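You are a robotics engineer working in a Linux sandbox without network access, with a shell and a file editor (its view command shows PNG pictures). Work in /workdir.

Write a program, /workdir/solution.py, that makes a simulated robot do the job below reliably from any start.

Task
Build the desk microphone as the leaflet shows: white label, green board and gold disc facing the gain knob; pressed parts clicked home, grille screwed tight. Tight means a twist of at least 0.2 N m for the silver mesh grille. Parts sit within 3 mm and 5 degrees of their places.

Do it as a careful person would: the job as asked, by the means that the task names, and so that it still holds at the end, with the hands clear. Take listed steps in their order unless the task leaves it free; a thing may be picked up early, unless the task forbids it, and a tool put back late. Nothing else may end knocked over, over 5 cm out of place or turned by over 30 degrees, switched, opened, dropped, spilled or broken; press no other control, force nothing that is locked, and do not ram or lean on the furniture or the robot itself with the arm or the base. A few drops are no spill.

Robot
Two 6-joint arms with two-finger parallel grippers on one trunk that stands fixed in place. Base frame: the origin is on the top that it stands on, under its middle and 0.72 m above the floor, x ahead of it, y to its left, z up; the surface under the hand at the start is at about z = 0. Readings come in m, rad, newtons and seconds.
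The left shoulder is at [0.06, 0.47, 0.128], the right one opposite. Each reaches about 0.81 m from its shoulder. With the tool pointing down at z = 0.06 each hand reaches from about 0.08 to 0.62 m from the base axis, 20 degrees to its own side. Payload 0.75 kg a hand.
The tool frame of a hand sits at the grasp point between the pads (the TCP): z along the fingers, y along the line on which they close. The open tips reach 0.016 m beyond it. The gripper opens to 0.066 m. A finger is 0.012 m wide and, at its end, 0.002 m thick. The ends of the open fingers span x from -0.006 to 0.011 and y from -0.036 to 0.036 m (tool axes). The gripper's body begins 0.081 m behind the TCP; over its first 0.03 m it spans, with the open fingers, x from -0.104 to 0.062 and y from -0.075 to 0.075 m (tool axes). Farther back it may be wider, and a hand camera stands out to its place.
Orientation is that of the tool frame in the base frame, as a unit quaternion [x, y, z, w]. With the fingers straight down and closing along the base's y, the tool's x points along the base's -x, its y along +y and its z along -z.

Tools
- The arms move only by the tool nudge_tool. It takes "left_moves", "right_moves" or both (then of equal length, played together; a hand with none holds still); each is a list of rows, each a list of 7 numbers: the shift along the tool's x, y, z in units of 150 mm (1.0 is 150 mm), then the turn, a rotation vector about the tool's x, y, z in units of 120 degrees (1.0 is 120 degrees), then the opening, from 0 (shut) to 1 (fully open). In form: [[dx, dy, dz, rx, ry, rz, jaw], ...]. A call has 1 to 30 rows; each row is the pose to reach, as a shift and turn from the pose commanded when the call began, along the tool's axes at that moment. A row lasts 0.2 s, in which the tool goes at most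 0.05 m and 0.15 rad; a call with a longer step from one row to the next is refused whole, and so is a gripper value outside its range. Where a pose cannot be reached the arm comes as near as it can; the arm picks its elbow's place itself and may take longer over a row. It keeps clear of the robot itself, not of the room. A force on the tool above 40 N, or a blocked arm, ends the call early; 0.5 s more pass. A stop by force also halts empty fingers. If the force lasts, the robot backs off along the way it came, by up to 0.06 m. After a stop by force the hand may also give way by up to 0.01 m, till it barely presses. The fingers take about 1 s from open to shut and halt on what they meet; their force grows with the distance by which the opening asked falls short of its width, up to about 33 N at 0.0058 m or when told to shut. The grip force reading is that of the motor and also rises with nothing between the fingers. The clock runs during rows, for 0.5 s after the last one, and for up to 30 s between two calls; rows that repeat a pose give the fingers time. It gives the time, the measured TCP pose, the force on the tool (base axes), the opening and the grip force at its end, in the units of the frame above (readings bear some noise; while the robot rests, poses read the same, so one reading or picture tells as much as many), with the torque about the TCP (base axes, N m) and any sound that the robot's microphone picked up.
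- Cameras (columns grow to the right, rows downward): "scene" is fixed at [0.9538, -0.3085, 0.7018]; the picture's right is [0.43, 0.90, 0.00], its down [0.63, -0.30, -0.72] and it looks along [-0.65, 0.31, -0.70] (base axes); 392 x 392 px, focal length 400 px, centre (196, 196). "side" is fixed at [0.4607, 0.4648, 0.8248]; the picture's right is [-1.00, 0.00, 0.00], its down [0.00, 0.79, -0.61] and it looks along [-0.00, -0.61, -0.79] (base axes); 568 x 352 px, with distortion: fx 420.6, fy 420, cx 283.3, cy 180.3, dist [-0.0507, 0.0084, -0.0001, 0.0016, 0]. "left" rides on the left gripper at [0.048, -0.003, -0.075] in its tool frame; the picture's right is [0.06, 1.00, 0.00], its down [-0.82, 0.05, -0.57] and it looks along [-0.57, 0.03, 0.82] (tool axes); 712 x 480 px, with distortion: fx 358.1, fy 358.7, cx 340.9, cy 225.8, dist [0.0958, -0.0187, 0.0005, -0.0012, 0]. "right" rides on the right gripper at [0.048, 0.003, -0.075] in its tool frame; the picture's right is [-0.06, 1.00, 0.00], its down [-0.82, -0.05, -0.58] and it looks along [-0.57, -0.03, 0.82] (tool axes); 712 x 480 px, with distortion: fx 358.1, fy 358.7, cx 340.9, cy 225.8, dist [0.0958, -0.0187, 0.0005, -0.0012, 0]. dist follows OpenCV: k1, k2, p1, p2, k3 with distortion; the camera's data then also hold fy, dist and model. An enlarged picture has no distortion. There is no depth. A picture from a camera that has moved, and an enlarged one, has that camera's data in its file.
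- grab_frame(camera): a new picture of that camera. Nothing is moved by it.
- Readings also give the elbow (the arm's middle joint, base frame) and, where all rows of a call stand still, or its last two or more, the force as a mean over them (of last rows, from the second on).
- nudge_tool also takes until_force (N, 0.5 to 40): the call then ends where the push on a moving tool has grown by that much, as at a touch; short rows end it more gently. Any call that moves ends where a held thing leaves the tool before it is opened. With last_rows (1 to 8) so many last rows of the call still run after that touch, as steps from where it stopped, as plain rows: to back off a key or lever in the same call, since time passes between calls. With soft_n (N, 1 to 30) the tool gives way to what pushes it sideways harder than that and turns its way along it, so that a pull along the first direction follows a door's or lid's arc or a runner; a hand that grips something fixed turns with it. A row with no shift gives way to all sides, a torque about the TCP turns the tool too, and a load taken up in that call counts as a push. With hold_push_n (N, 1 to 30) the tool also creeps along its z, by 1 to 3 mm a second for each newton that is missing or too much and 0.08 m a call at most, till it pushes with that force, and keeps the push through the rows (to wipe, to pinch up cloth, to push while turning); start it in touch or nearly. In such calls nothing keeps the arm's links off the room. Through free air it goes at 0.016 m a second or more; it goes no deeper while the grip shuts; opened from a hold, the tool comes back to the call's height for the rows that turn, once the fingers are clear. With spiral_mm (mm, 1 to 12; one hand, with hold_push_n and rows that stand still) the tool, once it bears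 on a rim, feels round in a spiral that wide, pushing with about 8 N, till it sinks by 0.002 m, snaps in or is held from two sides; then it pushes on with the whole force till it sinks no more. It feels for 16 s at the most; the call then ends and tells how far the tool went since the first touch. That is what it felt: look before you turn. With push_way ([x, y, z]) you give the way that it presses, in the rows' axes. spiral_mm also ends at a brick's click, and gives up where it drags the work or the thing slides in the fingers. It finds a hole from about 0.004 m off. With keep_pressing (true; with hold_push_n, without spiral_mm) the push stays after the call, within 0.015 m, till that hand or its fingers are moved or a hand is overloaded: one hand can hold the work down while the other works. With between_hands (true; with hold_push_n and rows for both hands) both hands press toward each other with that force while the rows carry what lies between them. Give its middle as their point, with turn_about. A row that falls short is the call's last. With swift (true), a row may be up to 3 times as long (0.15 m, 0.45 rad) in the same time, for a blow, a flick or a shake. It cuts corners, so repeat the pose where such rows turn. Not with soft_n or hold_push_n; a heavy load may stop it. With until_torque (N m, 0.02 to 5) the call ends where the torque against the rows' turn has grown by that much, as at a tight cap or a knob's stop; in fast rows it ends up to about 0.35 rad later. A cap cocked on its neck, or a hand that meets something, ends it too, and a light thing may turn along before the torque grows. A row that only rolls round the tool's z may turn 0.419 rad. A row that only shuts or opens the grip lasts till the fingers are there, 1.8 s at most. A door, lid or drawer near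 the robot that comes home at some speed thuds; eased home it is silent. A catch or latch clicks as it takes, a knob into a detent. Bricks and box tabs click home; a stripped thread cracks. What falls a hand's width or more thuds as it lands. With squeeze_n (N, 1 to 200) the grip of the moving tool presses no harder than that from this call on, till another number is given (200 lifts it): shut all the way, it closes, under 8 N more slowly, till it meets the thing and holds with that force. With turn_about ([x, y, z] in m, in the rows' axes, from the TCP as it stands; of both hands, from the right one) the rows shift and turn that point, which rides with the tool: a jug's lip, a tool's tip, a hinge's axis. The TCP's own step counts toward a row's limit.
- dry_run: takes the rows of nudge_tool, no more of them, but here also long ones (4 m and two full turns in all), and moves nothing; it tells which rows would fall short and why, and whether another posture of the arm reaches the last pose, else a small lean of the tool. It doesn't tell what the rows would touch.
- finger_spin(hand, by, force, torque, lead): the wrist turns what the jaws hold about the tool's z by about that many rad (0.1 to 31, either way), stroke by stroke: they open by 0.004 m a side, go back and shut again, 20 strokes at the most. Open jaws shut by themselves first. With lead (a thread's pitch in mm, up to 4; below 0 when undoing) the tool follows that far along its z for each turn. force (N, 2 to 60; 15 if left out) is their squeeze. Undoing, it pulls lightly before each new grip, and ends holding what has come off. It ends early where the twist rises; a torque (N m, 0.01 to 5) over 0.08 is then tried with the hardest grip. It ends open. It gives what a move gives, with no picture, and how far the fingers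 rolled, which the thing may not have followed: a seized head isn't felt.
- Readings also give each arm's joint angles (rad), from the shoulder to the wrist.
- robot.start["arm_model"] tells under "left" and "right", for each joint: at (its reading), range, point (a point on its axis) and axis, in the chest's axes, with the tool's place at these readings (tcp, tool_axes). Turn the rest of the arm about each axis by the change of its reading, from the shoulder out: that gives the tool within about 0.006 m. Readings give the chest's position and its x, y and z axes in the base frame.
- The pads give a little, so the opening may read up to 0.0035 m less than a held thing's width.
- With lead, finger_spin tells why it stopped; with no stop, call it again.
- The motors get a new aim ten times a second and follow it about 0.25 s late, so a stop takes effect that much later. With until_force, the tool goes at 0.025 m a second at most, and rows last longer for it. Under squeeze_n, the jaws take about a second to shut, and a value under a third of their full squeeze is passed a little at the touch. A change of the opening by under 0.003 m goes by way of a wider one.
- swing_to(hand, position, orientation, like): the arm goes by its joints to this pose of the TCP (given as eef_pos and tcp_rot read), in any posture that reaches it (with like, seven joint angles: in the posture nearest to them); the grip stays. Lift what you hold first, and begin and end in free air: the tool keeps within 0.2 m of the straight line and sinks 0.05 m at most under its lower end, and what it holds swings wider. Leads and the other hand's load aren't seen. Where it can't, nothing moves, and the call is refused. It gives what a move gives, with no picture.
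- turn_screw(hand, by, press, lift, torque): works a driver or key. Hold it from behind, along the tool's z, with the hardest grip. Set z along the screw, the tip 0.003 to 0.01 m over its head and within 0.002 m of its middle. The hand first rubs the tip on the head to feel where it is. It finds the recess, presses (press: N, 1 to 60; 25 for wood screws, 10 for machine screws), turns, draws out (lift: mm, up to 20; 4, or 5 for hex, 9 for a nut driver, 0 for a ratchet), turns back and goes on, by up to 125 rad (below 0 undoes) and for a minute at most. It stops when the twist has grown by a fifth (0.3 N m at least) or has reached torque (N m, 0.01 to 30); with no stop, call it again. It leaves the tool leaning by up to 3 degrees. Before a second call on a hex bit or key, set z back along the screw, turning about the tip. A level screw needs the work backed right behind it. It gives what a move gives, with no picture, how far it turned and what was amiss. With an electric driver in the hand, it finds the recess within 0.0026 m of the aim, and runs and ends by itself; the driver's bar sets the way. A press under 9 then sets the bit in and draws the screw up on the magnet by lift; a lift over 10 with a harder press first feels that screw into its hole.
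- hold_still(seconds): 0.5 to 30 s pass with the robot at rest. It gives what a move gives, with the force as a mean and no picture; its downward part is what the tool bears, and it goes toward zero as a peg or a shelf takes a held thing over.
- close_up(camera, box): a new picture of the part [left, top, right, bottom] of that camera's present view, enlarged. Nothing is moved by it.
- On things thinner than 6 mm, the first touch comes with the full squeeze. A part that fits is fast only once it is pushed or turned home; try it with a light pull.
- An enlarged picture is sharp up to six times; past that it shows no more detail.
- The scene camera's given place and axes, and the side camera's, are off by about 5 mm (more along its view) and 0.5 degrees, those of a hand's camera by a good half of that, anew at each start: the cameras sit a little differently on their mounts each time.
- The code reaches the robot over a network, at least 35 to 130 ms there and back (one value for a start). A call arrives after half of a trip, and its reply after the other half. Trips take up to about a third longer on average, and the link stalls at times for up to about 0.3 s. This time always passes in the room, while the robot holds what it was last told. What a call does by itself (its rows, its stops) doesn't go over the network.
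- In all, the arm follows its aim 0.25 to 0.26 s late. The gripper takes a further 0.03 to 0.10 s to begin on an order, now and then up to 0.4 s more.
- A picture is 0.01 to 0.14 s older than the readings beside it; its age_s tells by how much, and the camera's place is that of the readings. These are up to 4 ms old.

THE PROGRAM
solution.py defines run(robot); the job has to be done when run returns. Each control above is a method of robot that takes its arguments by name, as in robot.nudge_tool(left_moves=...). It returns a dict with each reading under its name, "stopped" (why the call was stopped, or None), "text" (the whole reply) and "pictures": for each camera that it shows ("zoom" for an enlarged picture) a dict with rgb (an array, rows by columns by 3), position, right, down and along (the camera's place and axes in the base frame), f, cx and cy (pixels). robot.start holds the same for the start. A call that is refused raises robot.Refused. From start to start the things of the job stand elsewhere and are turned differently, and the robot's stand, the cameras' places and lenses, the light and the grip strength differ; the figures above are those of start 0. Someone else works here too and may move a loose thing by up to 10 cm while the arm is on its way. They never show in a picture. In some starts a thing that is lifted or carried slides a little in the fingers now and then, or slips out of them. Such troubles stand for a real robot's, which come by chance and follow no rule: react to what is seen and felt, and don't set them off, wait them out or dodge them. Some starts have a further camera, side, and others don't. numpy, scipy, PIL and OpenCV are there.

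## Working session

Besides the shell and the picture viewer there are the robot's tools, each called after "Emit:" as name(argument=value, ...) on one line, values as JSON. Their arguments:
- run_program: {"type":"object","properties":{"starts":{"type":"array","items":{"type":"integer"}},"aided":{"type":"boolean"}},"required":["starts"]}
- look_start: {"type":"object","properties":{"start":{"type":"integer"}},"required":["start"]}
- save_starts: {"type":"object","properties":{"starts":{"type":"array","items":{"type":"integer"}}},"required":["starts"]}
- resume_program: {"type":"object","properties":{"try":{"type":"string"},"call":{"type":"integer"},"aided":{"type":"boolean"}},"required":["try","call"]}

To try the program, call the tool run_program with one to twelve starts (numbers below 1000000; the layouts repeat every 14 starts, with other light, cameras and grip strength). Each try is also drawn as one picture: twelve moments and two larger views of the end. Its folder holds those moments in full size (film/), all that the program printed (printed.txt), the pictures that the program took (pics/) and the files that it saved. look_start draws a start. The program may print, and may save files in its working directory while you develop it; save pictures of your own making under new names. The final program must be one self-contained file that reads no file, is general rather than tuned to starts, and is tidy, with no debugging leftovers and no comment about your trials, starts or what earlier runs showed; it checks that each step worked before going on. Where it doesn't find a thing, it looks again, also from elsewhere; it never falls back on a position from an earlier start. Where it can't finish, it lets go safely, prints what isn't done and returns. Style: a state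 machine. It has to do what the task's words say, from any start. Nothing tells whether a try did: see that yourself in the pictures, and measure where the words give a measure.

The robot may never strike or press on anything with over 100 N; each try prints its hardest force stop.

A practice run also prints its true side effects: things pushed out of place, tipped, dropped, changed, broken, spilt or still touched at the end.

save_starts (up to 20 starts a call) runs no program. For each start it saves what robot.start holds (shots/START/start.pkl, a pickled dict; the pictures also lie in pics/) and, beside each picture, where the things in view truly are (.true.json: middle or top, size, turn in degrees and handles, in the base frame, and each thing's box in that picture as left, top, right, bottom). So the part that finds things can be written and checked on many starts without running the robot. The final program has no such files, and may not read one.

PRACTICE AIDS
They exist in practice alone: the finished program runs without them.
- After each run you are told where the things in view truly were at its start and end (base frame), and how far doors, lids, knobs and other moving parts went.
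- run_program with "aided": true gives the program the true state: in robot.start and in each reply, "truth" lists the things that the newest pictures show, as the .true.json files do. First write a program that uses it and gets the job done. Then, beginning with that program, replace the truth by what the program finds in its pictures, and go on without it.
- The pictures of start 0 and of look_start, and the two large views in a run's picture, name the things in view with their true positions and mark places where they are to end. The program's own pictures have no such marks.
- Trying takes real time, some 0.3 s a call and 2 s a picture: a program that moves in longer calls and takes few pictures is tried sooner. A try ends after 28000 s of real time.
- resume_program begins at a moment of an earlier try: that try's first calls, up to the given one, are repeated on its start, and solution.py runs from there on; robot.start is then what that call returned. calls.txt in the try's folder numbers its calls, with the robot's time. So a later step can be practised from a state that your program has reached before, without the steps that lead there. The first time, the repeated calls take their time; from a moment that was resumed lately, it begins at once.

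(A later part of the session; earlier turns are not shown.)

```bash
cd /workdir && cat vision.py
```

```text
import cv2
import numpy as np
from scipy.ndimage import distance_transform_edt, maximum_filter, uniform_filter1d
from scipy.spatial import ConvexHull
from scipy.spatial.transform import Rotation

MM = 0.001
DEG = np.pi / 180
UP = np.array([0.0, 0.0, 1.0])


# ---------------------------------------------------------------- rigid poses

def pose(position=(0, 0, 0), rotation=None):
    T = np.eye(4)
    T[:3, 3] = position
    if rotation is not None:
        T[:3, :3] = rotation
    return T


def turn(vector):
    return Rotation.from_rotvec(vector).as_matrix()


def turn_vector(R):
    return Rotation.from_matrix(R).as_rotvec()


def upright(position, yaw=0.0):
    return pose(position, turn(UP * yaw))


def inverse(T):
    return pose(-T[:3, :3].T @ T[:3, 3], T[:3, :3].T)


def carry(T, points):
    return np.asarray(points) @ T[:3, :3].T + T[:3, 3]


def nudged(T, step):
    """T shifted by step[:3] and turned about its own origin by step[3:], both in base axes."""
    return pose(T[:3, 3] + step[:3], turn(step[3:]) @ T[:3, :3])


def step_between(A, B):
    """The step for which nudged(A, step) is B."""
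    return np.r_[B[:3, 3] - A[:3, 3], turn_vector(B[:3, :3] @ A[:3, :3].T)]


def unit(v):
    return v / np.maximum(np.linalg.norm(v, axis=-1, keepdims=True), 1e-12)


def wrap(angle):
    return (angle + np.pi) % (2 * np.pi) - np.pi


def yaw_of(T):
    return np.arctan2(T[1, 0] - T[0, 1], T[0, 0] + T[1, 1])


def heading_of(vector):
    return np.arctan2(vector[1], vector[0])


def level(heading):
    return np.array([np.cos(heading), np.sin(heading), 0])


def lean_of(T):
    return np.arccos(np.clip(T[2, 2], -1, 1))


def doubt(shift, tilt, lever=(0, 0, 0)):
    """Covariance of a step: standard shifts, and standard turns about a pivot `lever` behind the origin."""
    A = np.eye(6)
    A[:3, 3:] = np.cross(np.eye(3), lever).T
    return A @ np.diag(np.r_[np.ones(3) * shift, np.ones(3) * tilt] ** 2) @ A.T


# ---------------------------------------------------------------- solids

class Lathe:
    """A surface of revolution. The (radius, height) profile, in mm, has the material on its left."""

    def __init__(self, colour, profile, place=None, smooth=False, arc=np.pi):
        self.colour, self.smooth, self.arc = colour, smooth, arc
        self.place = np.eye(4) if place is None else place
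        self.profile = np.array(profile, float) * MM
        run = unit(np.diff(self.profile, axis=0))
        self.normals = np.c_[run[:, 1], -run[:, 0]]

    def cast(self, eye, rays):
        """How far along each ray the surface is first met."""
        o, d = carry(inverse(self.place), eye), rays @ self.place[:3, :3]
        first = np.full(len(d), np.inf)
        with np.errstate(all="ignore"):
            for (r0, z0), (r1, z1) in zip(self.profile[:-1], self.profile[1:]):
                if abs(z1 - z0) < 1e-7:
                    t = (z0 - o[2]) / d[:, 2]
                    r = np.hypot(o[0] + t * d[:, 0], o[1] + t * d[:, 1])
                    first = np.where((t > 0) & (t < first) & ((r - r0) * (r - r1) <= 0), t, first)
                    continue
                slope = (r1 - r0) / (z1 - z0)
                r, dr = r0 + slope * (o[2] - z0), slope * d[:, 2]
                a = d[:, 0] ** 2 + d[:, 1] ** 2 - dr ** 2
                b = o[0] * d[:, 0] + o[1] * d[:, 1] - r * dr
                root = np.sqrt(b * b - a * (o[0] ** 2 + o[1] ** 2 - r * r))
                for t in ((-b - root) / a, (-b + root) / a):
                    z = o[2] + t * d[:, 2]
                    met = (t > 0) & (t < first) & ((z - z0) * (z - z1) <= 0)
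                    if self.arc < np.pi:
                        met &= abs(np.arctan2(o[0] + t * d[:, 0], -o[1] - t * d[:, 1])) < self.arc
                    first = np.where(met, t, first)
        return first

    def edges(self, eye, spacing):
        """Rows of point, tangent, outward direction and weight along the rims and outlines."""
        o, rows = carry(inverse(self.place), eye), []
        closed = np.allclose(self.profile[0], self.profile[-1])
        last = len(self.normals) - 1

        def add(angle, r, z, tangent, normal, weight):
            out = np.c_[np.sin(angle), -np.cos(angle), 0 * angle]
            if tangent is None:
                along = np.cross(UP, out)
            else:
                along = out * tangent[0] + UP * tangent[1]
            rows.append(np.c_[out * np.c_[r] + UP * np.c_[z], along, out * normal[0] + UP * normal[1], weight + 0 * angle])

        for i, (r, z) in enumerate(self.profile[:-1] if closed else self.profile):
            if r < 1e-6:
                continue
            sides = self.normals[[i - 1 if i or closed else 0, min(i, last)]]
            count = int(2 * self.arc * r / spacing) + 6
            angle = ((np.arange(count) + 0.5) / count * 2 - 1) * self.arc
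            reach = o[0] * np.sin(angle) - o[1] * np.cos(angle) - r
            faces = sum((n[0] * reach + n[1] * (o[2] - z) > 0).astype(int) for n in sides)
            add(angle, r, z, None, unit(sides.sum(0)), np.array([0, 1, 0 if self.smooth else 0.6])[faces])
        for p, q, n in zip(self.profile[:-1], self.profile[1:], self.normals):
            if n[0] < 1e-3:
                continue
            count = int(np.linalg.norm(q - p) / spacing + 0.5)
            r, z = (p + np.c_[(np.arange(count) + 0.5) / max(count, 1)] * (q - p)).T
            cosine = (n[0] * p[0] + n[1] * (p[1] - o[2])) / (n[0] * max(np.hypot(o[0], o[1]), 1e-9))
            for side in (-1, 1):
                if self.arc < np.pi:
                    add(np.full(count, side * self.arc), r, z, unit(q - p), n, 1.0)
                else:
                    angle = np.arctan2(o[0], -o[1]) + side * np.arccos(np.clip(cosine, -1, 1))
                    add(np.full(count, angle), r, z, unit(q - p), n, float(abs(cosine) < 1))
        return moved_edges(self.place, np.concatenate(rows))

    def corners(self):
        angle = np.arange(12) * np.pi / 6
        return carry(self.place, [(r * np.sin(a), r * np.cos(a), z) for r, z in self.profile for a in angle])


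class Block:
    """A convex solid with flat faces, given by its corners in mm."""

    def __init__(self, colour, corners):
        self.colour = colour
        self.points = np.array(corners, float) * MM
        hull = ConvexHull(self.points)
        self.planes = np.unique(hull.equations.round(7), axis=0)
        self.creases = []
        for i, (face, beside) in enumerate(zip(hull.simplices, hull.neighbors)):
            for k, j in enumerate(beside):
                if i < j and hull.equations[i, :3] @ hull.equations[j, :3] < 0.995:
                    self.creases.append((*sorted(np.delete(face, k)), hull.equations[i], hull.equations[j]))
        self.creases.sort(key=lambda crease: crease[:2])

    def cast(self, eye, rays):
        gap, rate = self.planes @ np.r_[eye, 1], rays @ self.planes[:, :3].T
        t = -gap / np.where(abs(rate) < 1e-12, 1e-12, rate)
        enter = np.where(rate <= -1e-12, t, 0).max(1)
        leave = np.where(rate > -1e-12, t, np.inf).min(1)
        return np.where(enter < leave, enter, np.inf)

    def edges(self, eye, spacing):
        rows = []
        for i, j, a, b in self.creases:
            p, q = self.points[i], self.points[j]
            count = int(np.linalg.norm(q - p) / spacing + 0.5)
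            faces = int(a @ np.r_[eye, 1] > 0) + int(b @ np.r_[eye, 1] > 0)
            rest = np.r_[unit(q - p), unit(a[:3] + b[:3]), (0, 1, 0.6)[faces]]
            rows.append(np.c_[p + np.c_[(np.arange(count) + 0.5) / max(count, 1)] * (q - p), np.tile(rest, (count, 1))])
        return np.concatenate(rows)

    def corners(self):
        return self.points


def moved_edges(T, rows):
    R = T[:3, :3]
    return np.c_[carry(T, rows[:, :3]), rows[:, 3:6] @ R.T, rows[:, 6:9] @ R.T, rows[:, 9]]


def box(colour, xs, ys, zs):
    return Block(colour, [(x, y, z) for x in xs for y in ys for z in zs])


def peg(colour, half, foot, top, chamfer):
    levels = ((half, foot), (half, top - chamfer), (half - chamfer, top))
    return Block(colour, [(x * h, y * h, z) for h, z in levels for x in (-1, 1) for y in (-1, 1)])


def rod(colour, radius, foot, top, place=None):
    return Lathe(colour, [(0, foot), (radius, foot), (radius, top), (0, top)], place)


def sleeve(colour, inner, outer, foot, top):
    return Lathe(colour, [(inner, foot), (outer, foot), (outer, top), (inner, top), (inner, foot)])


def placed(solids, T):
    """A body: a list of (solid, pose) pairs."""
    return [(solid, T) for solid in solids]


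def shifted(body, T):
    return [(solid, T @ at) for solid, at in body]


def cast(body, eye, rays):
    """For each ray, how far it goes before it meets the body, and the number of the solid that it meets."""
    if not body:
        return np.full(len(rays), np.inf), np.zeros(len(rays), int)
    each = np.array([solid.cast(carry(inverse(at), eye), rays @ at[:3, :3]) for solid, at in body])
    return each.min(0), each.argmin(0)


def corners(body):
    return np.concatenate([carry(at, solid.corners()) for solid, at in body])


# ---------------------------------------------------------------- pictures

class Picture:
    """An undistorted picture with its camera; `screen` is whatever may hide things in it."""

    def __init__(self, rgb, camera, f, centre, screen=()):
        self.rgb, self.camera, self.f, self.centre = rgb, camera, f, np.array(centre, float)
        self.eye, self.screen = camera[:3, 3], list(screen)
        self.size = np.array(rgb.shape[1::-1])
        self.smooth = cv2.GaussianBlur(rgb.astype(np.float32), (0, 0), 0.8)
        self.slopes = [cv2.Sobel(self.smooth, cv2.CV_32F, *order, scale=1 / 8) for order in ((1, 0), (0, 1))]

    def reduced(self, factor):
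        size = np.maximum((self.size / factor).round().astype(int), 8)
        scale = size[0] / self.size[0]
        rgb = cv2.warpAffine(cv2.GaussianBlur(self.rgb, (0, 0), 0.4 * factor),
                             np.array([[scale, 0, 0], [0, scale, 0]]), tuple(int(v) for v in size))
        return Picture(rgb, self.camera, self.f * scale, self.centre * scale, self.screen)

    def project(self, points):
        local = carry(inverse(self.camera), points)
        return self.centre + self.f * local[..., :2] / np.maximum(local[..., 2:], 1e-3)

    def rays(self, pixels):
        return np.c_[(pixels - self.centre) / self.f, np.ones(len(pixels))] @ self.camera[:3, :3].T

    def holds(self, pixels, border=3):
        return ((pixels > border) & (pixels < self.size - 1 - border)).all(-1)

    def pixel_rates(self, points, origin):
        """How the pixels of points change with a step of their body about its origin."""
        local = carry(inverse(self.camera), points)
        axes = self.camera[:3, :3].T
        rate = self.f / local[:, 2, None, None] * (axes[:2] - local[:, :2, None] / local[:, 2, None, None] * axes[2])
        return np.concatenate([rate, np.cross((points - origin)[:, None], rate)], 2)


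def sample(image, pixels):
    return cv2.remap(image, pixels.astype(np.float32), None, cv2.INTER_LINEAR, borderMode=cv2.BORDER_CONSTANT)


class Outline:
    """The edges that a body at pose T shows in a picture, as points with normals."""

    def __init__(self, picture, body, T, spacing=5.0, border=3):
        self.picture = picture
        body = shifted(body, T)
        distance = np.linalg.norm(corners(body) - picture.eye, axis=1).mean()
        rows = np.concatenate([moved_edges(at, solid.edges(carry(inverse(at), picture.eye), spacing * distance / picture.f))
                               for solid, at in body])
        shown = (rows[:, 9] > 0) & picture.holds(picture.project(rows[:, :3]), border)
        probe = rows[shown, :3] + 0.2 * MM * rows[shown, 6:9]
        shown[shown] = cast(body + picture.screen, picture.eye, probe - picture.eye)[0] > 1
        self.shown, rows = shown, rows[shown]
        self.points, self.pixels = rows[:, :3], picture.project(rows[:, :3])
        self.rates = picture.pixel_rates(self.points, T[:3, 3])
        along = np.einsum("nij,nj->ni", self.rates[:, :, :3], rows[:, 3:6])
        self.weights = rows[:, 9] * np.minimum(np.linalg.norm(along, axis=1) * distance / picture.f + 0.2, 1)
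        self.tangents = unit(along)
        self.normals = self.tangents[:, ::-1] * (-1, 1)
        self.jacobian = np.einsum("ni,nij->nj", self.normals, self.rates)

    def candidates(self, reach, keep=6):
        """Offsets and strengths (0 to 1) of the picture's edges along each normal."""
        offsets = np.arange(-reach - 1, reach + 1.1, 0.5)
        line = self.pixels[:, None] + offsets[:, None] * self.normals[:, None]
        gx, gy = (sum(sample(slope, line + k * self.tangents[:, None]) for k in (-1.5, 0, 1.5)) / 3
                  for slope in self.picture.slopes)
        across, along = (np.sqrt(((gx * v[:, 0, None, None] + gy * v[:, 1, None, None]) ** 2).mean(2))
                         for v in (self.normals, self.tangents))
        contrast = np.maximum(across - 1.5 * along - 0.4 * uniform_filter1d(across, 21, axis=1) - 0.3, 0)
        before, here, after = across[:, :-2], across[:, 1:-1], across[:, 2:]
        strength = np.where((here > before) & (here >= after), (contrast / (contrast + 3.0))[:, 1:-1], 0)
        places = offsets[1:-1] + 0.25 * (before - after) / np.minimum(before - 2 * here + after, -1e-6)
        best = np.argsort(-strength, axis=1)[:, :keep]
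        strength = np.take_along_axis(strength, best, 1)
        return np.where(strength > 0, np.take_along_axis(places, best, 1), 1e3), strength


class Fit:
    """A fitted pose with its covariance, the share of the model's edges that were found, and their number."""

    def __init__(self, T, cov, support=0.0, count=0):
        self.T, self.cov, self.support, self.count = T, cov, support, count


def refine(pictures, body, T, prior, cov, scatter=None, rounds=3):
    """Pulls the body's edges onto the pictures' edges, from T and from starts scattered about it."""
    stiffness, rng = np.linalg.inv(cov), np.random.default_rng(0)
    fit = Fit(T, cov)
    for _ in range(rounds):
        outlines = [o for o in (Outline(p, body, fit.T) for p in pictures) if len(o.points)]
        if sum(len(o.points) for o in outlines) < 12:
            return Fit(T, cov)
        J = np.concatenate([o.jacobian for o in outlines])
        weights = np.concatenate([o.weights for o in outlines])
        spread = 0.5 if scatter is None else np.percentile(np.sqrt(np.einsum("ni,ij,nj->n", J, scatter, J)), 80)
        places, strengths = map(np.concatenate, zip(*(o.candidates(int(min(3 * spread + 3, 30))) for o in outlines)))
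        off, trust = step_between(prior, fit.T), min(1.0, 120 / weights.sum())

        def match(steps, width):
            miss = places - (steps @ J.T)[:, :, None]
            pull = strengths * np.exp(-0.5 * (miss / width) ** 2)
            best = pull.argmax(2)[:, :, None]
            return np.take_along_axis(pull, best, 2)[:, :, 0] * weights, np.take_along_axis(miss, best, 2)[:, :, 0]

        def merit(steps, width):
            return match(steps, width)[0].sum(1) * trust - 0.5 * np.einsum("ki,ij,kj->k", steps + off, stiffness, steps + off)

        steps = np.zeros((1, 6))
        widths = [1.5, 1.0, 0.8]
        if scatter is not None:
            width = max(1.5, spread / 2)
            steps = np.r_[steps, rng.multivariate_normal(np.zeros(6), scatter, 400, method="eigh")]
            steps = steps[np.argsort(-merit(steps, width))[:16]]
            widths = list(np.geomspace(width, 0.8, 8))
        for width in widths:
            pull, miss = match(steps, width)
            pull *= trust / width ** 2
            H = np.einsum("kn,ni,nj->kij", pull, J, J, optimize=True) + stiffness
            steps = steps + np.linalg.solve(H, ((pull * miss) @ J - (steps + off) @ stiffness)[:, :, None])[:, :, 0]
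        best = merit(steps, 1.0).argmax()
        support = match(steps[best:best + 1], 1.0)[0].sum() / weights.sum()
        fit = Fit(nudged(fit.T, steps[best]), np.linalg.inv(H[best]), support, len(J))
        scatter = None
    return fit


def best_shifts(picture, outline, reach, count):
    """The shifts in the picture at which the outline finds most edges of its own direction."""
    gx, gy = picture.slopes
    maps, pad = [], reach + 40
    for angle in np.arange(8) * np.pi / 8:
        c, s = np.float32(np.cos(angle)), np.float32(np.sin(angle))
        contrast = np.maximum(np.sqrt(((c * gx + s * gy) ** 2).mean(2)) - np.sqrt(((c * gy - s * gx) ** 2).mean(2)), 0)
        strength = cv2.GaussianBlur(cv2.dilate(contrast / (contrast + 5), np.ones((3, 3))), (0, 0), 0.8)
        maps.append(np.pad(strength - 0.5 * cv2.blur(strength, (15, 15)), pad, constant_values=0.05))
    bins = np.round(np.arctan2(outline.normals[:, 1], outline.normals[:, 0]) * 8 / np.pi).astype(int) % 8
    score = np.zeros((2 * reach + 1, 2 * reach + 1))
    for (u, v), k, weight in zip(outline.pixels.round().astype(int) + pad, bins, outline.weights):
        score += weight * maps[k][v - reach:v + reach + 1, u - reach:u + reach + 1]
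    rows, columns = np.nonzero(score == maximum_filter(score, 7))
    order = np.argsort(-score[rows, columns])[:count]
    return np.c_[columns[order], rows[order]] - reach


def locate(picture, body, T, cov, tries=4):
    """Finds the body in the picture, given a guess T of covariance cov."""
    outline = Outline(picture, body, T)
    if len(outline.points) < 12:
        return Fit(T, cov)
    rate = outline.rates.mean(0)
    common = rate @ cov @ rate.T
    spread = np.sqrt(np.linalg.eigvalsh(common)[-1])
    if spread < 3:
        return refine([picture], body, T, T, cov, cov)
    extent = np.ptp(outline.pixels, axis=0).max()
    factor = np.clip(min(spread / 5, extent / 70), 1, 4)
    small = picture.reduced(factor) if factor > 1.2 else picture
    factor = picture.f / small.f
    gain = cov @ rate.T @ np.linalg.inv(common + np.eye(2) * (1.5 * factor) ** 2)
    rest = cov - gain @ rate @ cov
    shifts = best_shifts(small, Outline(small, body, T, 3.0, -10), int(min(3.5 * spread / factor + 2, 150)), tries)
    fits = [refine([small], body, nudged(T, gain @ shift * factor), T, cov, rest, 2) for shift in shifts]
    stiffness = np.linalg.inv(cov)

    def worth(fit):
        off = step_between(T, fit.T)
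        return fit.support * min(1.0, 0.5 + fit.count / max(f.count + 1 for f in fits)) - 0.002 * off @ stiffness @ off

    best = max(fits, key=worth)
    return refine([picture], body, best.T, T, cov, 4 * best.cov)
```

```bash
cd /workdir && cat parts.py && cat search.py
```

```text
from vision import *


# ---------------------------------------------------------------- the kit

BOARD_TOP = 7 * MM
SHAFT = pose((0, -40 * MM, 0))
DISC = pose((0, 0, 25.3 * MM), turn((np.pi / 2, 0, 0)))


class Part:
    """A part of the kit. Its own frame lies at the middle of its foot, with -y toward its front."""

    def __init__(self, title, solids, seat, keyed=False):
        self.title, self.keyed = title, keyed
        self.body = placed(solids, np.eye(4))
        self.seat = pose(np.array(seat) * MM)
        points = corners(self.body)
        self.radius, self.height = np.hypot(points[:, 0], points[:, 1]).max(), points[:, 2].max()


KIT = {
    "stand": Part("desk stand", [
        Lathe("black", [(0, 0), (64.6, 0), (66, 1.4), (66, 10.7), (65.3, 11.8), (35, 17), (0, 17)], smooth=True),
        rod("black", 9, 17, 50.1), peg("silver", 4.95, 50.1, 60, 1.2), rod("silver", 2.9, 17, 24.7, SHAFT)],
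        (0, 0, 0), keyed=True),
    "knob": Part("gain knob", [
        Lathe("orange", [(0, 0), (8.8, 0), (8.8, 12.3), (8.1, 13.7), (0, 13.7)], smooth=True),
        Lathe("silver", [(6.8, 14), (0, 14)])], (0, -40, 18)),
    "mount": Part("shock mount", [
        sleeve("black", 25.44, 29, 11.9, 31.8), rod("black", 15.65, 0, 19.6), peg("silver", 4.95, 19.6, 29.5, 1.1),
        Lathe("white", [(29.1, 15.5), (29.1, 27.6)], arc=30.5 * DEG)], (0, 0, 50), keyed=True),
    "chassis": Part("chassis", [
        rod("black", 23, 0, 22), Lathe("silver", [(20.2, 22), (20.2, 23), (18.55, 27), (0, 27)]),
        box("silver", (-17, 17), (-4, 4), (27, 78)), Lathe("silver", [(0, 78), (20.07, 78), (20.07, 86), (18.55, 90), (0, 90)]),
        peg("silver", 5, 90, 98, 1.3), box("green", (-14.2, 14.2), (-4.3, -3), (28, 77.5))], (0, 0, 70), keyed=True),
    "tube": Part("body tube", [sleeve("blue", 21.35, 23.05, 0, 50)], (0, 0, 92)),
    "ring": Part("trim ring", [sleeve("gold", 21.3, 24, 0, 10)], (0, 0, 142)),
    "capsule": Part("capsule", [
        box("white", (-9, 9), (-9, 9), (0, 10.1)), rod("black", 15, -5, 5, DISC),
        Lathe("gold", [(13.85, 5.45), (0, 5.45)], DISC)], (0, 0, 160), keyed=True),
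    "grille": Part("mesh grille", [Lathe("silver", [(0, 0), (23.5, 0), (23.5, 49.9), (21.15, 56.2), (0, 56.2)])], (0, 0, 152.3)),
    "foam": Part("foam windscreen", [
        Lathe("red", [(0, 0), (28, 0), (29, 3), (29, 40), (27, 47), (21, 53), (11, 56), (0, 57)], smooth=True)], (0, 0, 162)),
}
from parts import *


# ---------------------------------------------------------------- finding things

# Mean and spread of brightness, redness and blueness, as logarithms of ratios to the board's wood.
COLOURS = {
    "wood": ((-0.08, 0, 0), (0.22, 0.04, 0.07)), "black": ((-1.1, -0.11, 0.22), (0.33, 0.08, 0.14)),
    "silver": ((-0.1, -0.12, 0.22), (0.35, 0.06, 0.08)), "orange": ((-0.3, 0.35, -0.25), (0.3, 0.12, 0.22)),
    "green": ((-0.9, -0.55, 0), (0.35, 0.2, 0.25)), "blue": ((-0.6, -0.45, 0.68), (0.4, 0.2, 0.17)),
    "gold": ((-0.45, 0.14, -0.48), (0.35, 0.08, 0.22)), "red": ((-0.6, 0.85, 0.18), (0.35, 0.15, 0.14))}
HUES = {name: i for i, name in enumerate(COLOURS)} | {"white": list(COLOURS).index("silver")}
BOARD_HALF = np.array([0.3, 0.15])
BOARD = placed([box("wood", (-300, 300), (-150, 150), (-7, 0))], np.eye(4))


def grid(xs, ys):
    return np.stack(np.meshgrid(xs, ys), -1).reshape(-1, 2)


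def on_board(board, margin, spacing):
    """Evenly spaced points in the board's plane, up to `margin` beyond its edges."""
    flat = grid(*(np.arange(-half - margin, half + margin + 1e-6, spacing) for half in BOARD_HALF))
    return carry(board, np.c_[flat, np.zeros(len(flat))])


def find_board(picture):
    """The board is the rectangle of its size that is warmer in colour than what lies around it."""
    cell, xs, ys = 0.01, np.arange(-0.2, 1.0, 0.01), np.arange(-0.7, 0.7, 0.01)
    places = np.c_[grid(xs, ys), np.full(len(xs) * len(ys), BOARD_TOP)]
    pixels = picture.project(places).reshape(len(ys), len(xs), 2)
    rgb = sample(picture.smooth, pixels) + 8
    warmth = np.log(rgb[..., 0] / rgb[..., 2])
    valid = (picture.holds(pixels) & (rgb[..., 1] > 75) & (warmth < 0.9) & (warmth > -0.2)).astype(np.float32)
    offsets, best = grid(*[np.arange(-37, 38) * cell] * 2), (-np.inf, None)
    for yaw in np.arange(0, np.pi, 3 * DEG):
        beyond = (abs(offsets @ turn(UP * yaw)[:2, :2]) - BOARD_HALF).max(1).reshape(75, 75)
        means = []
        for zone, least in ((beyond < 0, 0.6), ((beyond > 0) & (beyond < 0.035), 0.3)):
            total, share = (cv2.filter2D(image, -1, zone / zone.sum(), borderType=cv2.BORDER_CONSTANT) for image in (warmth * valid, valid))
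            means.append(total / np.maximum(share, least) if least > 0.5 else (total + 0.01) / (share + 0.02))
        contrast = (means[0] - means[1]).ravel()
        best = max(best, (contrast.max(), upright(places[contrast.argmax()], yaw)), key=lambda pair: pair[0])
    fit = locate(picture, BOARD, best[1], doubt([8 * MM, 8 * MM, 0.1 * MM], [1e-3, 1e-3, 2 * DEG]))
    return upright([*fit.T[:2, 3], BOARD_TOP], yaw_of(fit.T)) if best[0] > 0.1 and fit.support > 0.2 else None


def wood_colour(picture, board):
    """The board's colour in this picture, or None if too little of it shows."""
    points = on_board(board, -0.03, 0.01)
    pixels = picture.project(points)
    shown = picture.holds(pixels) & (cast(picture.screen, picture.eye, points - picture.eye)[0] > 1)
    if shown.sum() < 100:
        return None
    rgb = sample(picture.smooth, pixels[None, shown])[0] + 8
    warmth = np.log(rgb[:, 0] / rgb[:, 2])
    plain = (warmth > 0.2) & (warmth < 0.9) & (rgb[:, 1] > 75)
    return np.median(rgb[plain], axis=0) if plain.sum() > 60 else None


def hue_maps(picture, wood):
    """For each of COLOURS, how likely each pixel is to show it."""
    logs = np.log((picture.smooth + 8) / np.float32(wood))
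    features = np.stack([logs.mean(2), logs[..., 0] - logs[..., 1], logs[..., 2] - logs[..., 1]], -1)
    odds = np.array([(1 + (((features - np.float32(mean)) / np.float32(spread)) ** 2).sum(2) / 6) ** -4.5 for mean, spread in COLOURS.values()])
    return odds / (odds.sum(0) + 0.002)


def silhouette(picture, body, T, size=48):
    """A square of pixels around the body, how far their rays go to meet it, and the number of the solid met (-1 for none)."""
    body = shifted(body, T)
    shown = picture.project(corners(body))
    middle, half = (shown.min(0) + shown.max(0)) / 2, 0.65 * np.ptp(shown, axis=0).max()
    pixels = middle + grid(*[np.linspace(-half, half, size)] * 2)
    depth, solid = cast(body, picture.eye, picture.rays(pixels))
    return pixels, depth, np.where(np.isfinite(depth), solid, -1)


class Pattern:
    """Coloured points on a body's visible side, and points just around it that should differ from their neighbours."""

    def __init__(self, picture, body, T, count=150):
        pixels, depth, solid = silhouette(picture, body, T)
        inside = solid >= 0
        away, nearest = distance_transform_edt(~inside.reshape(48, 48), return_indices=True)
        nearest = (nearest[0] * 48 + nearest[1]).ravel()
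        around = (away.ravel() > 1.5) & (away.ravel() < 4.5)
        hues = np.array([HUES[s.colour] for s, _ in body])[solid[nearest]]
        share = np.bincount(hues[inside], minlength=len(COLOURS))[hues] + 1.0
        rng = np.random.default_rng(0)
        chosen = [rng.choice(len(pixels), count // 2, p=odds / odds.sum()) for odds in (inside / np.sqrt(share) + 1e-12, around + 1e-12)]
        chosen = np.concatenate(chosen)
        self.offsets = picture.eye + picture.rays(pixels[chosen]) * np.minimum(depth[nearest][chosen, None], 9) - T[:3, 3]
        self.hues, self.inside = hues[chosen], inside[chosen]

    def match(self, picture, maps, places):
        """How well the picture's colours agree, from -1 to 1, with the body at each of the places."""
        pixels = picture.project(places[:, None] + self.offsets)
        shown = picture.holds(pixels, 0)
        u, v = np.where(shown[..., None], pixels.round(), 0).astype(int).transpose(2, 0, 1)
        likeness = maps[self.hues, v, u] * shown
        inner, outer = (likeness[:, zone].sum(1) / np.maximum(shown[:, zone].sum(1), 1) for zone in (self.inside, ~self.inside))
        return (inner - outer) * np.clip(shown.mean(1) * 2 - 0.6, 0, 1)


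def likely_places(picture, maps, body, rest, places):
    """The best matching of the places for a body that rests in the pose `rest`, as (match, pose) pairs."""
    places = places[picture.holds(picture.project(places + UP * 0.02), 0)]
    blocks, scores = np.floor(places[:, :2] / 0.12), np.zeros(len(places))
    for block in np.unique(blocks, axis=0):
        here = (blocks == block).all(1)
        scores[here] = Pattern(picture, body, pose(places[here].mean(0)) @ rest).match(picture, maps, places[here] + rest[:3, 3])
    found = []
    while len(found) < 3 and len(places) and scores.max() > 0.12:
        best = scores.argmax()
        found.append((scores[best], pose(places[best]) @ rest))
        scores[np.linalg.norm(places - places[best], axis=1) < 0.03] = 0
    return found


def colour_match(picture, maps, body, T):
    return Pattern(picture, body, T, 400).match(picture, maps, T[None, :3, 3])[0]


def front_evidence(picture, maps, part, T):
    """For each quarter turn of T, whether the part's front mark shows where it then should (above 0) or not (below)."""
    evidence = np.zeros(4)
    for quarter in range(4):
        turned = T @ upright((0, 0, 0), quarter * np.pi / 2)
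        pixels, depth, _ = silhouette(picture, part.body[-1:], turned, 24)
        rays = picture.rays(pixels)
        seen = (cast(shifted(part.body[:-1], turned) + picture.screen, picture.eye, rays)[0] > depth) & picture.holds(pixels)
        if seen.any():
            likeness = sample(maps[HUES[part.body[-1][0].colour]], pixels[None, seen])
            evidence[quarter] = min(seen.mean() * 8, 1) * (likeness.mean() - 0.25)
    return evidence
```

```bash
cd /workdir && cat arm.py
```

```text
from search import *


# ---------------------------------------------------------------- the arms

OPEN_WIDTH = 0.066
ROW_SHIFT, ROW_TURN = 0.15, 120 * DEG
JOINT_STIFFNESS = np.array([80, 280, 260, 60, 115, 25])
FRICTION_READING = np.array([1.7, 2.8, 2.4, 0.8, 1.3, 0.35]) / DEG
WAIST, SHOULDER, ELBOW, TWIST, BEND, ROLL = range(6)
WRIST = np.array([0, 0, -0.2])


def finger(side, grow):
    tip = [(x, y, 16 + grow) for x in (0.3 - grow, 10.3 + grow) for y in (-0.2 - grow, 1.5 + grow)]
    root = [(-26.5 - grow, 7.3 - grow, -58), (24.7 + grow, 7.3 - grow, -58), (-26.5, 20, -58), (24.7 + grow, 35 + 4 * grow, -58)]
    return Block("black", [(x, side * y, z) for x, y, z in tip + root])


FINGERS = {grow: [finger(side, grow) for side in (-1, 1)] for grow in (0, 0.6)}


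def fingers(width, grow=0.6):
    """The two fingers in the tool's frame, a little enlarged unless told otherwise."""
    return [(solid, pose((0, side * width / 2, 0))) for side, solid in zip((-1, 1), FINGERS[grow])]


def hand_frame(heading, tilt):
    """Fingers that lean from straight down by `tilt` toward `heading`, with the camera on the low side."""
    ahead = np.array([np.cos(heading), np.sin(heading), 0])
    z, x = ahead * np.sin(tilt) - UP * np.cos(tilt), -ahead * np.cos(tilt) - UP * np.sin(tilt)
    return np.c_[x, np.cross(z, x), z]


def camera_pose(data):
    u, _, v = np.linalg.svd(np.c_[data["right"], data["down"], data["along"]])
    return pose(data["position"], u @ v)


def raised(T, height):
    return pose(T[:3, 3] + UP * height, T[:3, :3])


def line(A, B, shift=0.03, angle=0.1):
    """Evenly spaced poses from A (left out) to B."""
    step = step_between(A, B)
    count = int(max(np.linalg.norm(step[:3]) / shift, np.linalg.norm(step[3:]) / angle)) + 1
    return [nudged(A, step * (i + 1) / count) for i in range(count)]


class Arm:
    """One arm. Its poses are true ones: the readings, corrected by the joint offsets that its camera reveals."""

    def __init__(self, rig, side):
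        self.rig, self.side = rig, side
        start = rig.robot.start
        model, chest = start["arm_model"][side], np.array(start["chest position"])
        self.used = [i for i, (low, high) in enumerate(model["range"]) if high > low]
        self.home, self.limits, axes, points = (np.array(model[key])[self.used] for key in ("at", "range", "axis", "point"))
        self.axes, self.points = unit(axes), points + chest
        self.crosses = np.array([np.cross(np.eye(3), axis) for axis in self.axes])
        u, _, v = np.linalg.svd(np.array(model["tool_axes"]).T)
        self.home_tool = pose(model["tcp"] + chest, u @ v)
        self.shoulder = self.points[SHOULDER]
        self.links = np.linalg.norm(np.diff([self.shoulder, self.points[ELBOW], carry(self.home_tool, WRIST)], axis=0), axis=1)
        self.error = np.zeros(9)
        self.error_cov = np.diag(np.r_[np.array([1, 1, 1, 2.5, 2.5, 2.5]) * DEG, np.array([7, 7, 1]) * MM] ** 2)
        self.slack, self.jaw = np.zeros(6), 1.0
        self.q = self.joints_of(start)
        self.read(start)
        self.read_mount = inverse(self.forward(self.q)[0]) @ camera_pose(start["pictures"][side])
        self.mount = self.read_mount

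    def forward(self, q):
        """The tool's pose, its rates of change with the joints, and the joints' places."""
        R, p, axes, points = np.eye(3), np.zeros(3), np.empty((6, 3)), np.empty((6, 3))
        for j, (angle, K) in enumerate(zip(q - self.home, self.crosses)):
            axes[j], points[j] = R @ self.axes[j], R @ self.points[j] + p
            R = R @ (np.eye(3) + np.sin(angle) * K + (1 - np.cos(angle)) * K @ K)
            p = points[j] - R @ self.points[j]
        T = pose(p, R) @ self.home_tool
        return T, np.r_[np.cross(axes, T[:3, 3] - points).T, axes.T], points

    def inverse(self, T, q):
        for _ in range(30):
            now, J, _ = self.forward(q)
            miss = step_between(now, T)
            if abs(miss).max() < 1e-6:
                break
            step = np.linalg.solve(J.T @ J + 1e-6 * np.eye(6), J.T @ miss)
            q = q + step * min(1, 0.4 / abs(step).max())
        return q

    def bearings(self, wrist):
        """The waist's, shoulder's and elbow's angles that put the wrist there, each from a zero of its own."""
        span, (upper, fore) = wrist - self.shoulder, self.links
        length = np.linalg.norm(span)
        lift, bend = np.arccos(np.clip([(upper ** 2 + length ** 2 - fore ** 2) / (2 * upper * length),
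                                        (upper ** 2 + fore ** 2 - length ** 2) / (2 * upper * fore)], -1, 1))
        return np.array([heading_of(span) * self.axes[WAIST, 2], -np.arcsin(span[2] / length) - lift, -bend])

    def posture(self, T):
        """The joints for a pose with the elbow up and the wrist bent down, and the wrist's distance from the shoulder."""
        T, q = pose(-self.error[6:]) @ T, np.zeros(6)
        q[:3] = self.home[:3] + wrap(self.bearings(carry(T, WRIST)) - self.bearings(carry(self.home_tool, WRIST)))
        straight, J, _ = self.forward(q)
        R, axes = straight[:3, :3].T @ T[:3, :3], straight[:3, :3].T @ J[3:, 3:]
        way = np.sign(axes[1, 1])
        q[TWIST] = np.arctan2(way * R[1, 2], way * R[0, 2]) * np.sign(axes[2, 0])
        q[BEND] = np.arccos(np.clip(R[2, 2], -1, 1))
        q[ROLL] = np.arctan2(way * R[2, 1], -way * R[2, 0]) * np.sign(axes[2, 2])
        return q - self.error[:6], np.linalg.norm(carry(T, WRIST) - self.shoulder)

    def joints_of(self, reply):
        """The joint readings, made finer by the tool's reading."""
        T = pose(reply[self.side + "_eef_pos"], Rotation.from_quat(reply[self.side + "_tcp_rot"]).as_matrix())
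        q = np.array(reply[self.side + "_joint angles"])[self.used]
        now, J, _ = self.forward(q)
        weighted = J.T / np.repeat([0.04 * MM, 0.1 * DEG], 3) ** 2
        return q + np.linalg.solve(weighted @ J + np.eye(6) / (0.05 * DEG) ** 2, weighted @ step_between(now, T))

    def read(self, reply):
        self.note_joints(self.joints_of(reply))
        self.width, self.moment = reply[self.side + "_grip_width"], np.array(reply[self.side + "_moment"])
        self.force = np.array(reply.get(self.side + "_mean force", reply[self.side + "_ft_force"]))

    def feel_slack(self):
        """In free air the force reading is the joints' friction, which tells how far each aim leads."""
        T, J, points = self.forward(self.q)
        torques = -np.cross(J[3:].T, carry(T, WRIST) - points) @ self.force - J[3:].T @ self.moment
        self.slack = self.slack + np.array([0.5, 0.7, 0.8, 0.7, 0.9, 0.6]) * (torques / FRICTION_READING - self.slack)

    def note_joints(self, q):
        self.slack, self.q = self.slack - (q - self.q), q

    @property
    def tool(self):
        return pose(self.error[6:]) @ self.forward(self.q + self.error[:6])[0]

    @property
    def camera(self):
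        return self.tool @ self.mount

    def joints_for(self, T, near):
        return self.inverse(pose(-self.error[6:]) @ T, near + self.error[:6]) - self.error[:6]

    def error_rates(self, point):
        """How a thing seen at this point seems to move with the arm's error."""
        T, J, _ = self.forward(self.q + self.error[:6])
        J[:3] += np.cross(J[3:].T, point - T[:3, 3]).T
        return np.c_[J, np.eye(6, 3)]

    def sight_doubt(self, point):
        """How far a thing at this point may seem off in this arm's camera."""
        H = self.error_rates(point)
        return H @ self.error_cov @ H.T + doubt(1.5 * MM, 0.7 * DEG, point - self.tool[:3, 3])

    def learn(self, seen, known, sigmas):
        """Corrects the arm's error from a thing's seen pose and its known one; returns the seen pose, corrected."""
        in_hand = inverse(self.tool) @ seen
        H, miss = self.error_rates(seen[:3, 3]), step_between(seen, known)
        noise = doubt(1.2 * MM, 0.6 * DEG) + np.diag(np.square(sigmas))
        gain = self.error_cov @ H.T @ np.linalg.inv(H @ self.error_cov @ H.T + noise)
        self.error = self.error + gain @ miss
        self.error_cov = self.error_cov - gain @ H @ self.error_cov + np.diag(np.r_[np.full(6, 0.1 * DEG), np.full(3, 0.2 * MM)] ** 2)
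        return self.tool @ in_hand

    def tool_at(self, q):
        return pose(self.error[6:]) @ self.forward(q + self.error[:6])[0]

    def play(self, q, way):
        """By how much each joint's aim must lead before its friction lets it move that way."""
        reach = np.hypot(*(self.forward(q)[0][:2, 3] - self.shoulder[:2]))
        forth = np.array([0.18, 0.9 * reach, 0.42, 0.1, 0.18, 0.14])
        back = np.where(np.arange(6) == SHOULDER, 1.6 * reach, forth)
        return np.where(way > 0, forth, back) * np.sign(way) * DEG

    def send(self, aims, **options):
        """Plays joint aims as rows, which count from the present aim."""
        origin = inverse(self.forward(self.q + self.slack)[0])
        rows = [origin @ self.forward(q)[0] for q in aims]
        rows = [np.r_[T[:3, 3] / ROW_SHIFT, turn_vector(T[:3, :3]) / ROW_TURN, self.jaw].tolist() for T in rows]
        self.slack = aims[-1] - self.q
        reply = self.rig.call("nudge_tool", **{self.side + "_moves": rows}, **options)
        if reply["stopped"]:
            self.slack = np.zeros(6)
        return reply

    def ramp(self, aim, rows, **options):
        start = self.q + self.slack
        return self.send([start + (aim - start) * (i + 1) / rows for i in range(rows)], **options)

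    def track(self, path, **options):
        """Moves through the joint poses. Each joint's aim leads by its play, and is centred at the end."""
        while path:
            part, path = path[:26], path[26:]
            rest, way, aims = self.q, np.zeros(6), []
            for q in part:
                due = abs(q - rest) > 0.04 * DEG
                way, rest = np.where(due, q - rest, way), np.where(due, q, rest)
                aims.append(q + self.play(q, way))
            reply = self.send(aims + ([] if path else [aims[-1]] * 2 + [q]), **options)
            if reply["stopped"]:
                break
            if not path:
                self.slack = np.clip(self.slack, -0.3 * DEG, 0.3 * DEG)
                self.feel_slack()
        return reply

    def follow(self, poses, **options):
        path = [self.q]
        for T in poses:
            path.append(self.joints_for(T, path[-1]))
        return self.track(path[1:], **options)

    def swing(self, start, end, shift=0.035):
        """Joint poses in even steps from start (left out) to end."""
        samples = [self.forward(start + (end - start) * k / 4)[0] for k in range(5)]
        steps = np.array([step_between(A, B) for A, B in zip(samples, samples[1:])])
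        count = int(4 * max(np.linalg.norm(steps[:, :3], axis=1).max() / shift, np.linalg.norm(steps[:, 3:], axis=1).max() / 0.1)) + 1
        return [start + (end - start) * (k + 1) / count for k in range(count)]

    def move(self, T, shift=0.03, **options):
        return self.follow(line(self.tool, T, shift), **options)

    def step(self, change, rows=2, **options):
        """Moves some joints a little, and eases the aims of the others."""
        lead = 0.85 * self.play(self.q, change)
        kept = np.sign(change) * np.clip(self.slack * np.sign(change), abs(lead), 2.5 * abs(lead))
        start = self.q + np.where(change == 0, 0.4 * self.slack, kept)
        return self.send([start + change * (i + 1) / rows for i in range(rows)], **options)

    def lowered(self, q, point, height):
        """The joints with the shoulder alone turned until this point of the tool is at the given height."""
        q = q.copy()
        for _ in range(3):
            at = carry(self.tool_at(q), point)
            q[SHOULDER] += (at[2] - height) / np.hypot(*(at - self.shoulder)[:2])
        return q

    def miss_below(self, goal, point):
        """How the tool would miss its goal, at this point of it, if the shoulder alone lowered it there."""
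        target = carry(goal, point)
        q = self.lowered(self.q, point, target[2])
        T, J, _ = self.forward(q + self.error[:6])
        J[:3] += np.cross(J[3:].T, T[:3, :3] @ point).T
        return step_between(self.tool_at(q) @ pose(point), goal @ pose(point)), J

    def trim(self, goal, point, within, rounds=6):
        """Brings the tool onto the shoulder's arc through the goal, by the wrist as far as that serves."""
        weights = 1 / np.array([0.1 * MM, 0.1 * MM, 0.1 * MM, 1 * DEG, 1 * DEG, 0.7 * DEG])
        for _ in range(rounds):
            miss, J = self.miss_below(goal, point)
            if np.linalg.norm(miss[:2]) < within and np.linalg.norm(miss[3:]) < 1.2 * DEG:
                return True
            free = abs(np.linalg.solve(J, miss)) > np.array([0.25, 0, 0.7, 0, 0, 0.4]) * DEG
            change = np.zeros(6)
            change[free] = np.linalg.lstsq(J[:, free] * weights[:, None], miss * weights, rcond=None)[0]
            rise = J[2] @ change - J[2, SHOULDER] * change[SHOULDER]
            change[SHOULDER] *= rise < -2 * MM
            self.step(np.where(abs(change) > 0.02 * DEG, change, 0))
            self.feel_slack()
        return False

    def lower(self, point, height, pace=2 * MM):
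        """Lowers that point of the tool to the height by the shoulder alone."""
        change = self.lowered(self.q, point, height) - self.q
        return self.step(change, int(np.clip(abs(carry(self.tool, point)[2] - height) / pace + 1, 1, 25)))

    def yielding(self, q, force, point, torque=(0, 0, 0)):
        """By how much the aims must lead for this point of the tool to push with that force."""
        T, J, _ = self.forward(q + self.error[:6])
        return J.T @ np.r_[force, np.cross(T[:3, :3] @ point, force) + torque] / JOINT_STIFFNESS

    def stay(self, rows, **options):
        return self.send([self.q + self.slack] * rows, **options)

    def set_jaw(self, jaw, **options):
        self.jaw = jaw
        return self.stay(3, **options)


class Rig:
    """The robot: its two arms and its cameras."""

    def __init__(self, robot):
        self.robot = robot
        self.lenses = robot.start["pictures"]
        self.arms = {side: Arm(self, side) for side in ("left", "right")}

    def call(self, name, **arguments):
        reply = getattr(self.robot, name)(**arguments)
        if "left_eef_pos" in reply:
            for arm in self.arms.values():
                arm.read(reply)
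        return reply

    def box_around(self, camera, points, margin):
        """The part of the camera's view that shows the points, in its own pixels."""
        lens, arm = self.lenses[camera], self.arms.get(camera)
        size = np.array(lens["rgb"].shape[1::-1])
        if points is None:
            return [0, 0, *size.tolist()]
        local = carry(inverse(arm.camera if arm else camera_pose(lens)), points)
        flat = np.clip(local[:, :2] / np.maximum(local[:, 2:], 0.01), -1.2, 1.2)
        k1, k2 = lens.get("dist", (0, 0))[:2]
        r2 = (flat ** 2).sum(1, keepdims=True)
        pixels = flat * (1 + k1 * r2 + k2 * r2 ** 2) * lens["f"] + (lens["cx"], lens["cy"])
        pad = margin * lens["f"] / max(np.median(local[:, 2]), 0.03)
        low, high = np.clip(pixels.min(0) - pad, 0, size), np.clip(pixels.max(0) + pad, 0, size)
        half = np.clip(((high - low) / size).max(), 1 / 6, 1) * size / 2
        middle = np.clip((low + high) / 2, half, size - half)
        return np.r_[middle - half, middle + half].round().astype(int).tolist()

    def look(self, camera, points=None, margin=0.01):
        """A new picture of that camera, enlarged on the points."""
        data = self.call("close_up", camera=camera, box=self.box_around(camera, points, margin))["pictures"]["zoom"]
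        T, screen, arm = camera_pose(data), [], self.arms.get(camera)
        if arm:
            arm.note_joints(arm.inverse(T @ inverse(arm.read_mount), arm.q))
            T, screen = arm.camera, shifted(fingers(arm.width), arm.tool)
        return Picture(np.ascontiguousarray(data["rgb"]), T, data["f"], (data["cx"] - 0.5, data["cy"] - 0.5), screen)
```

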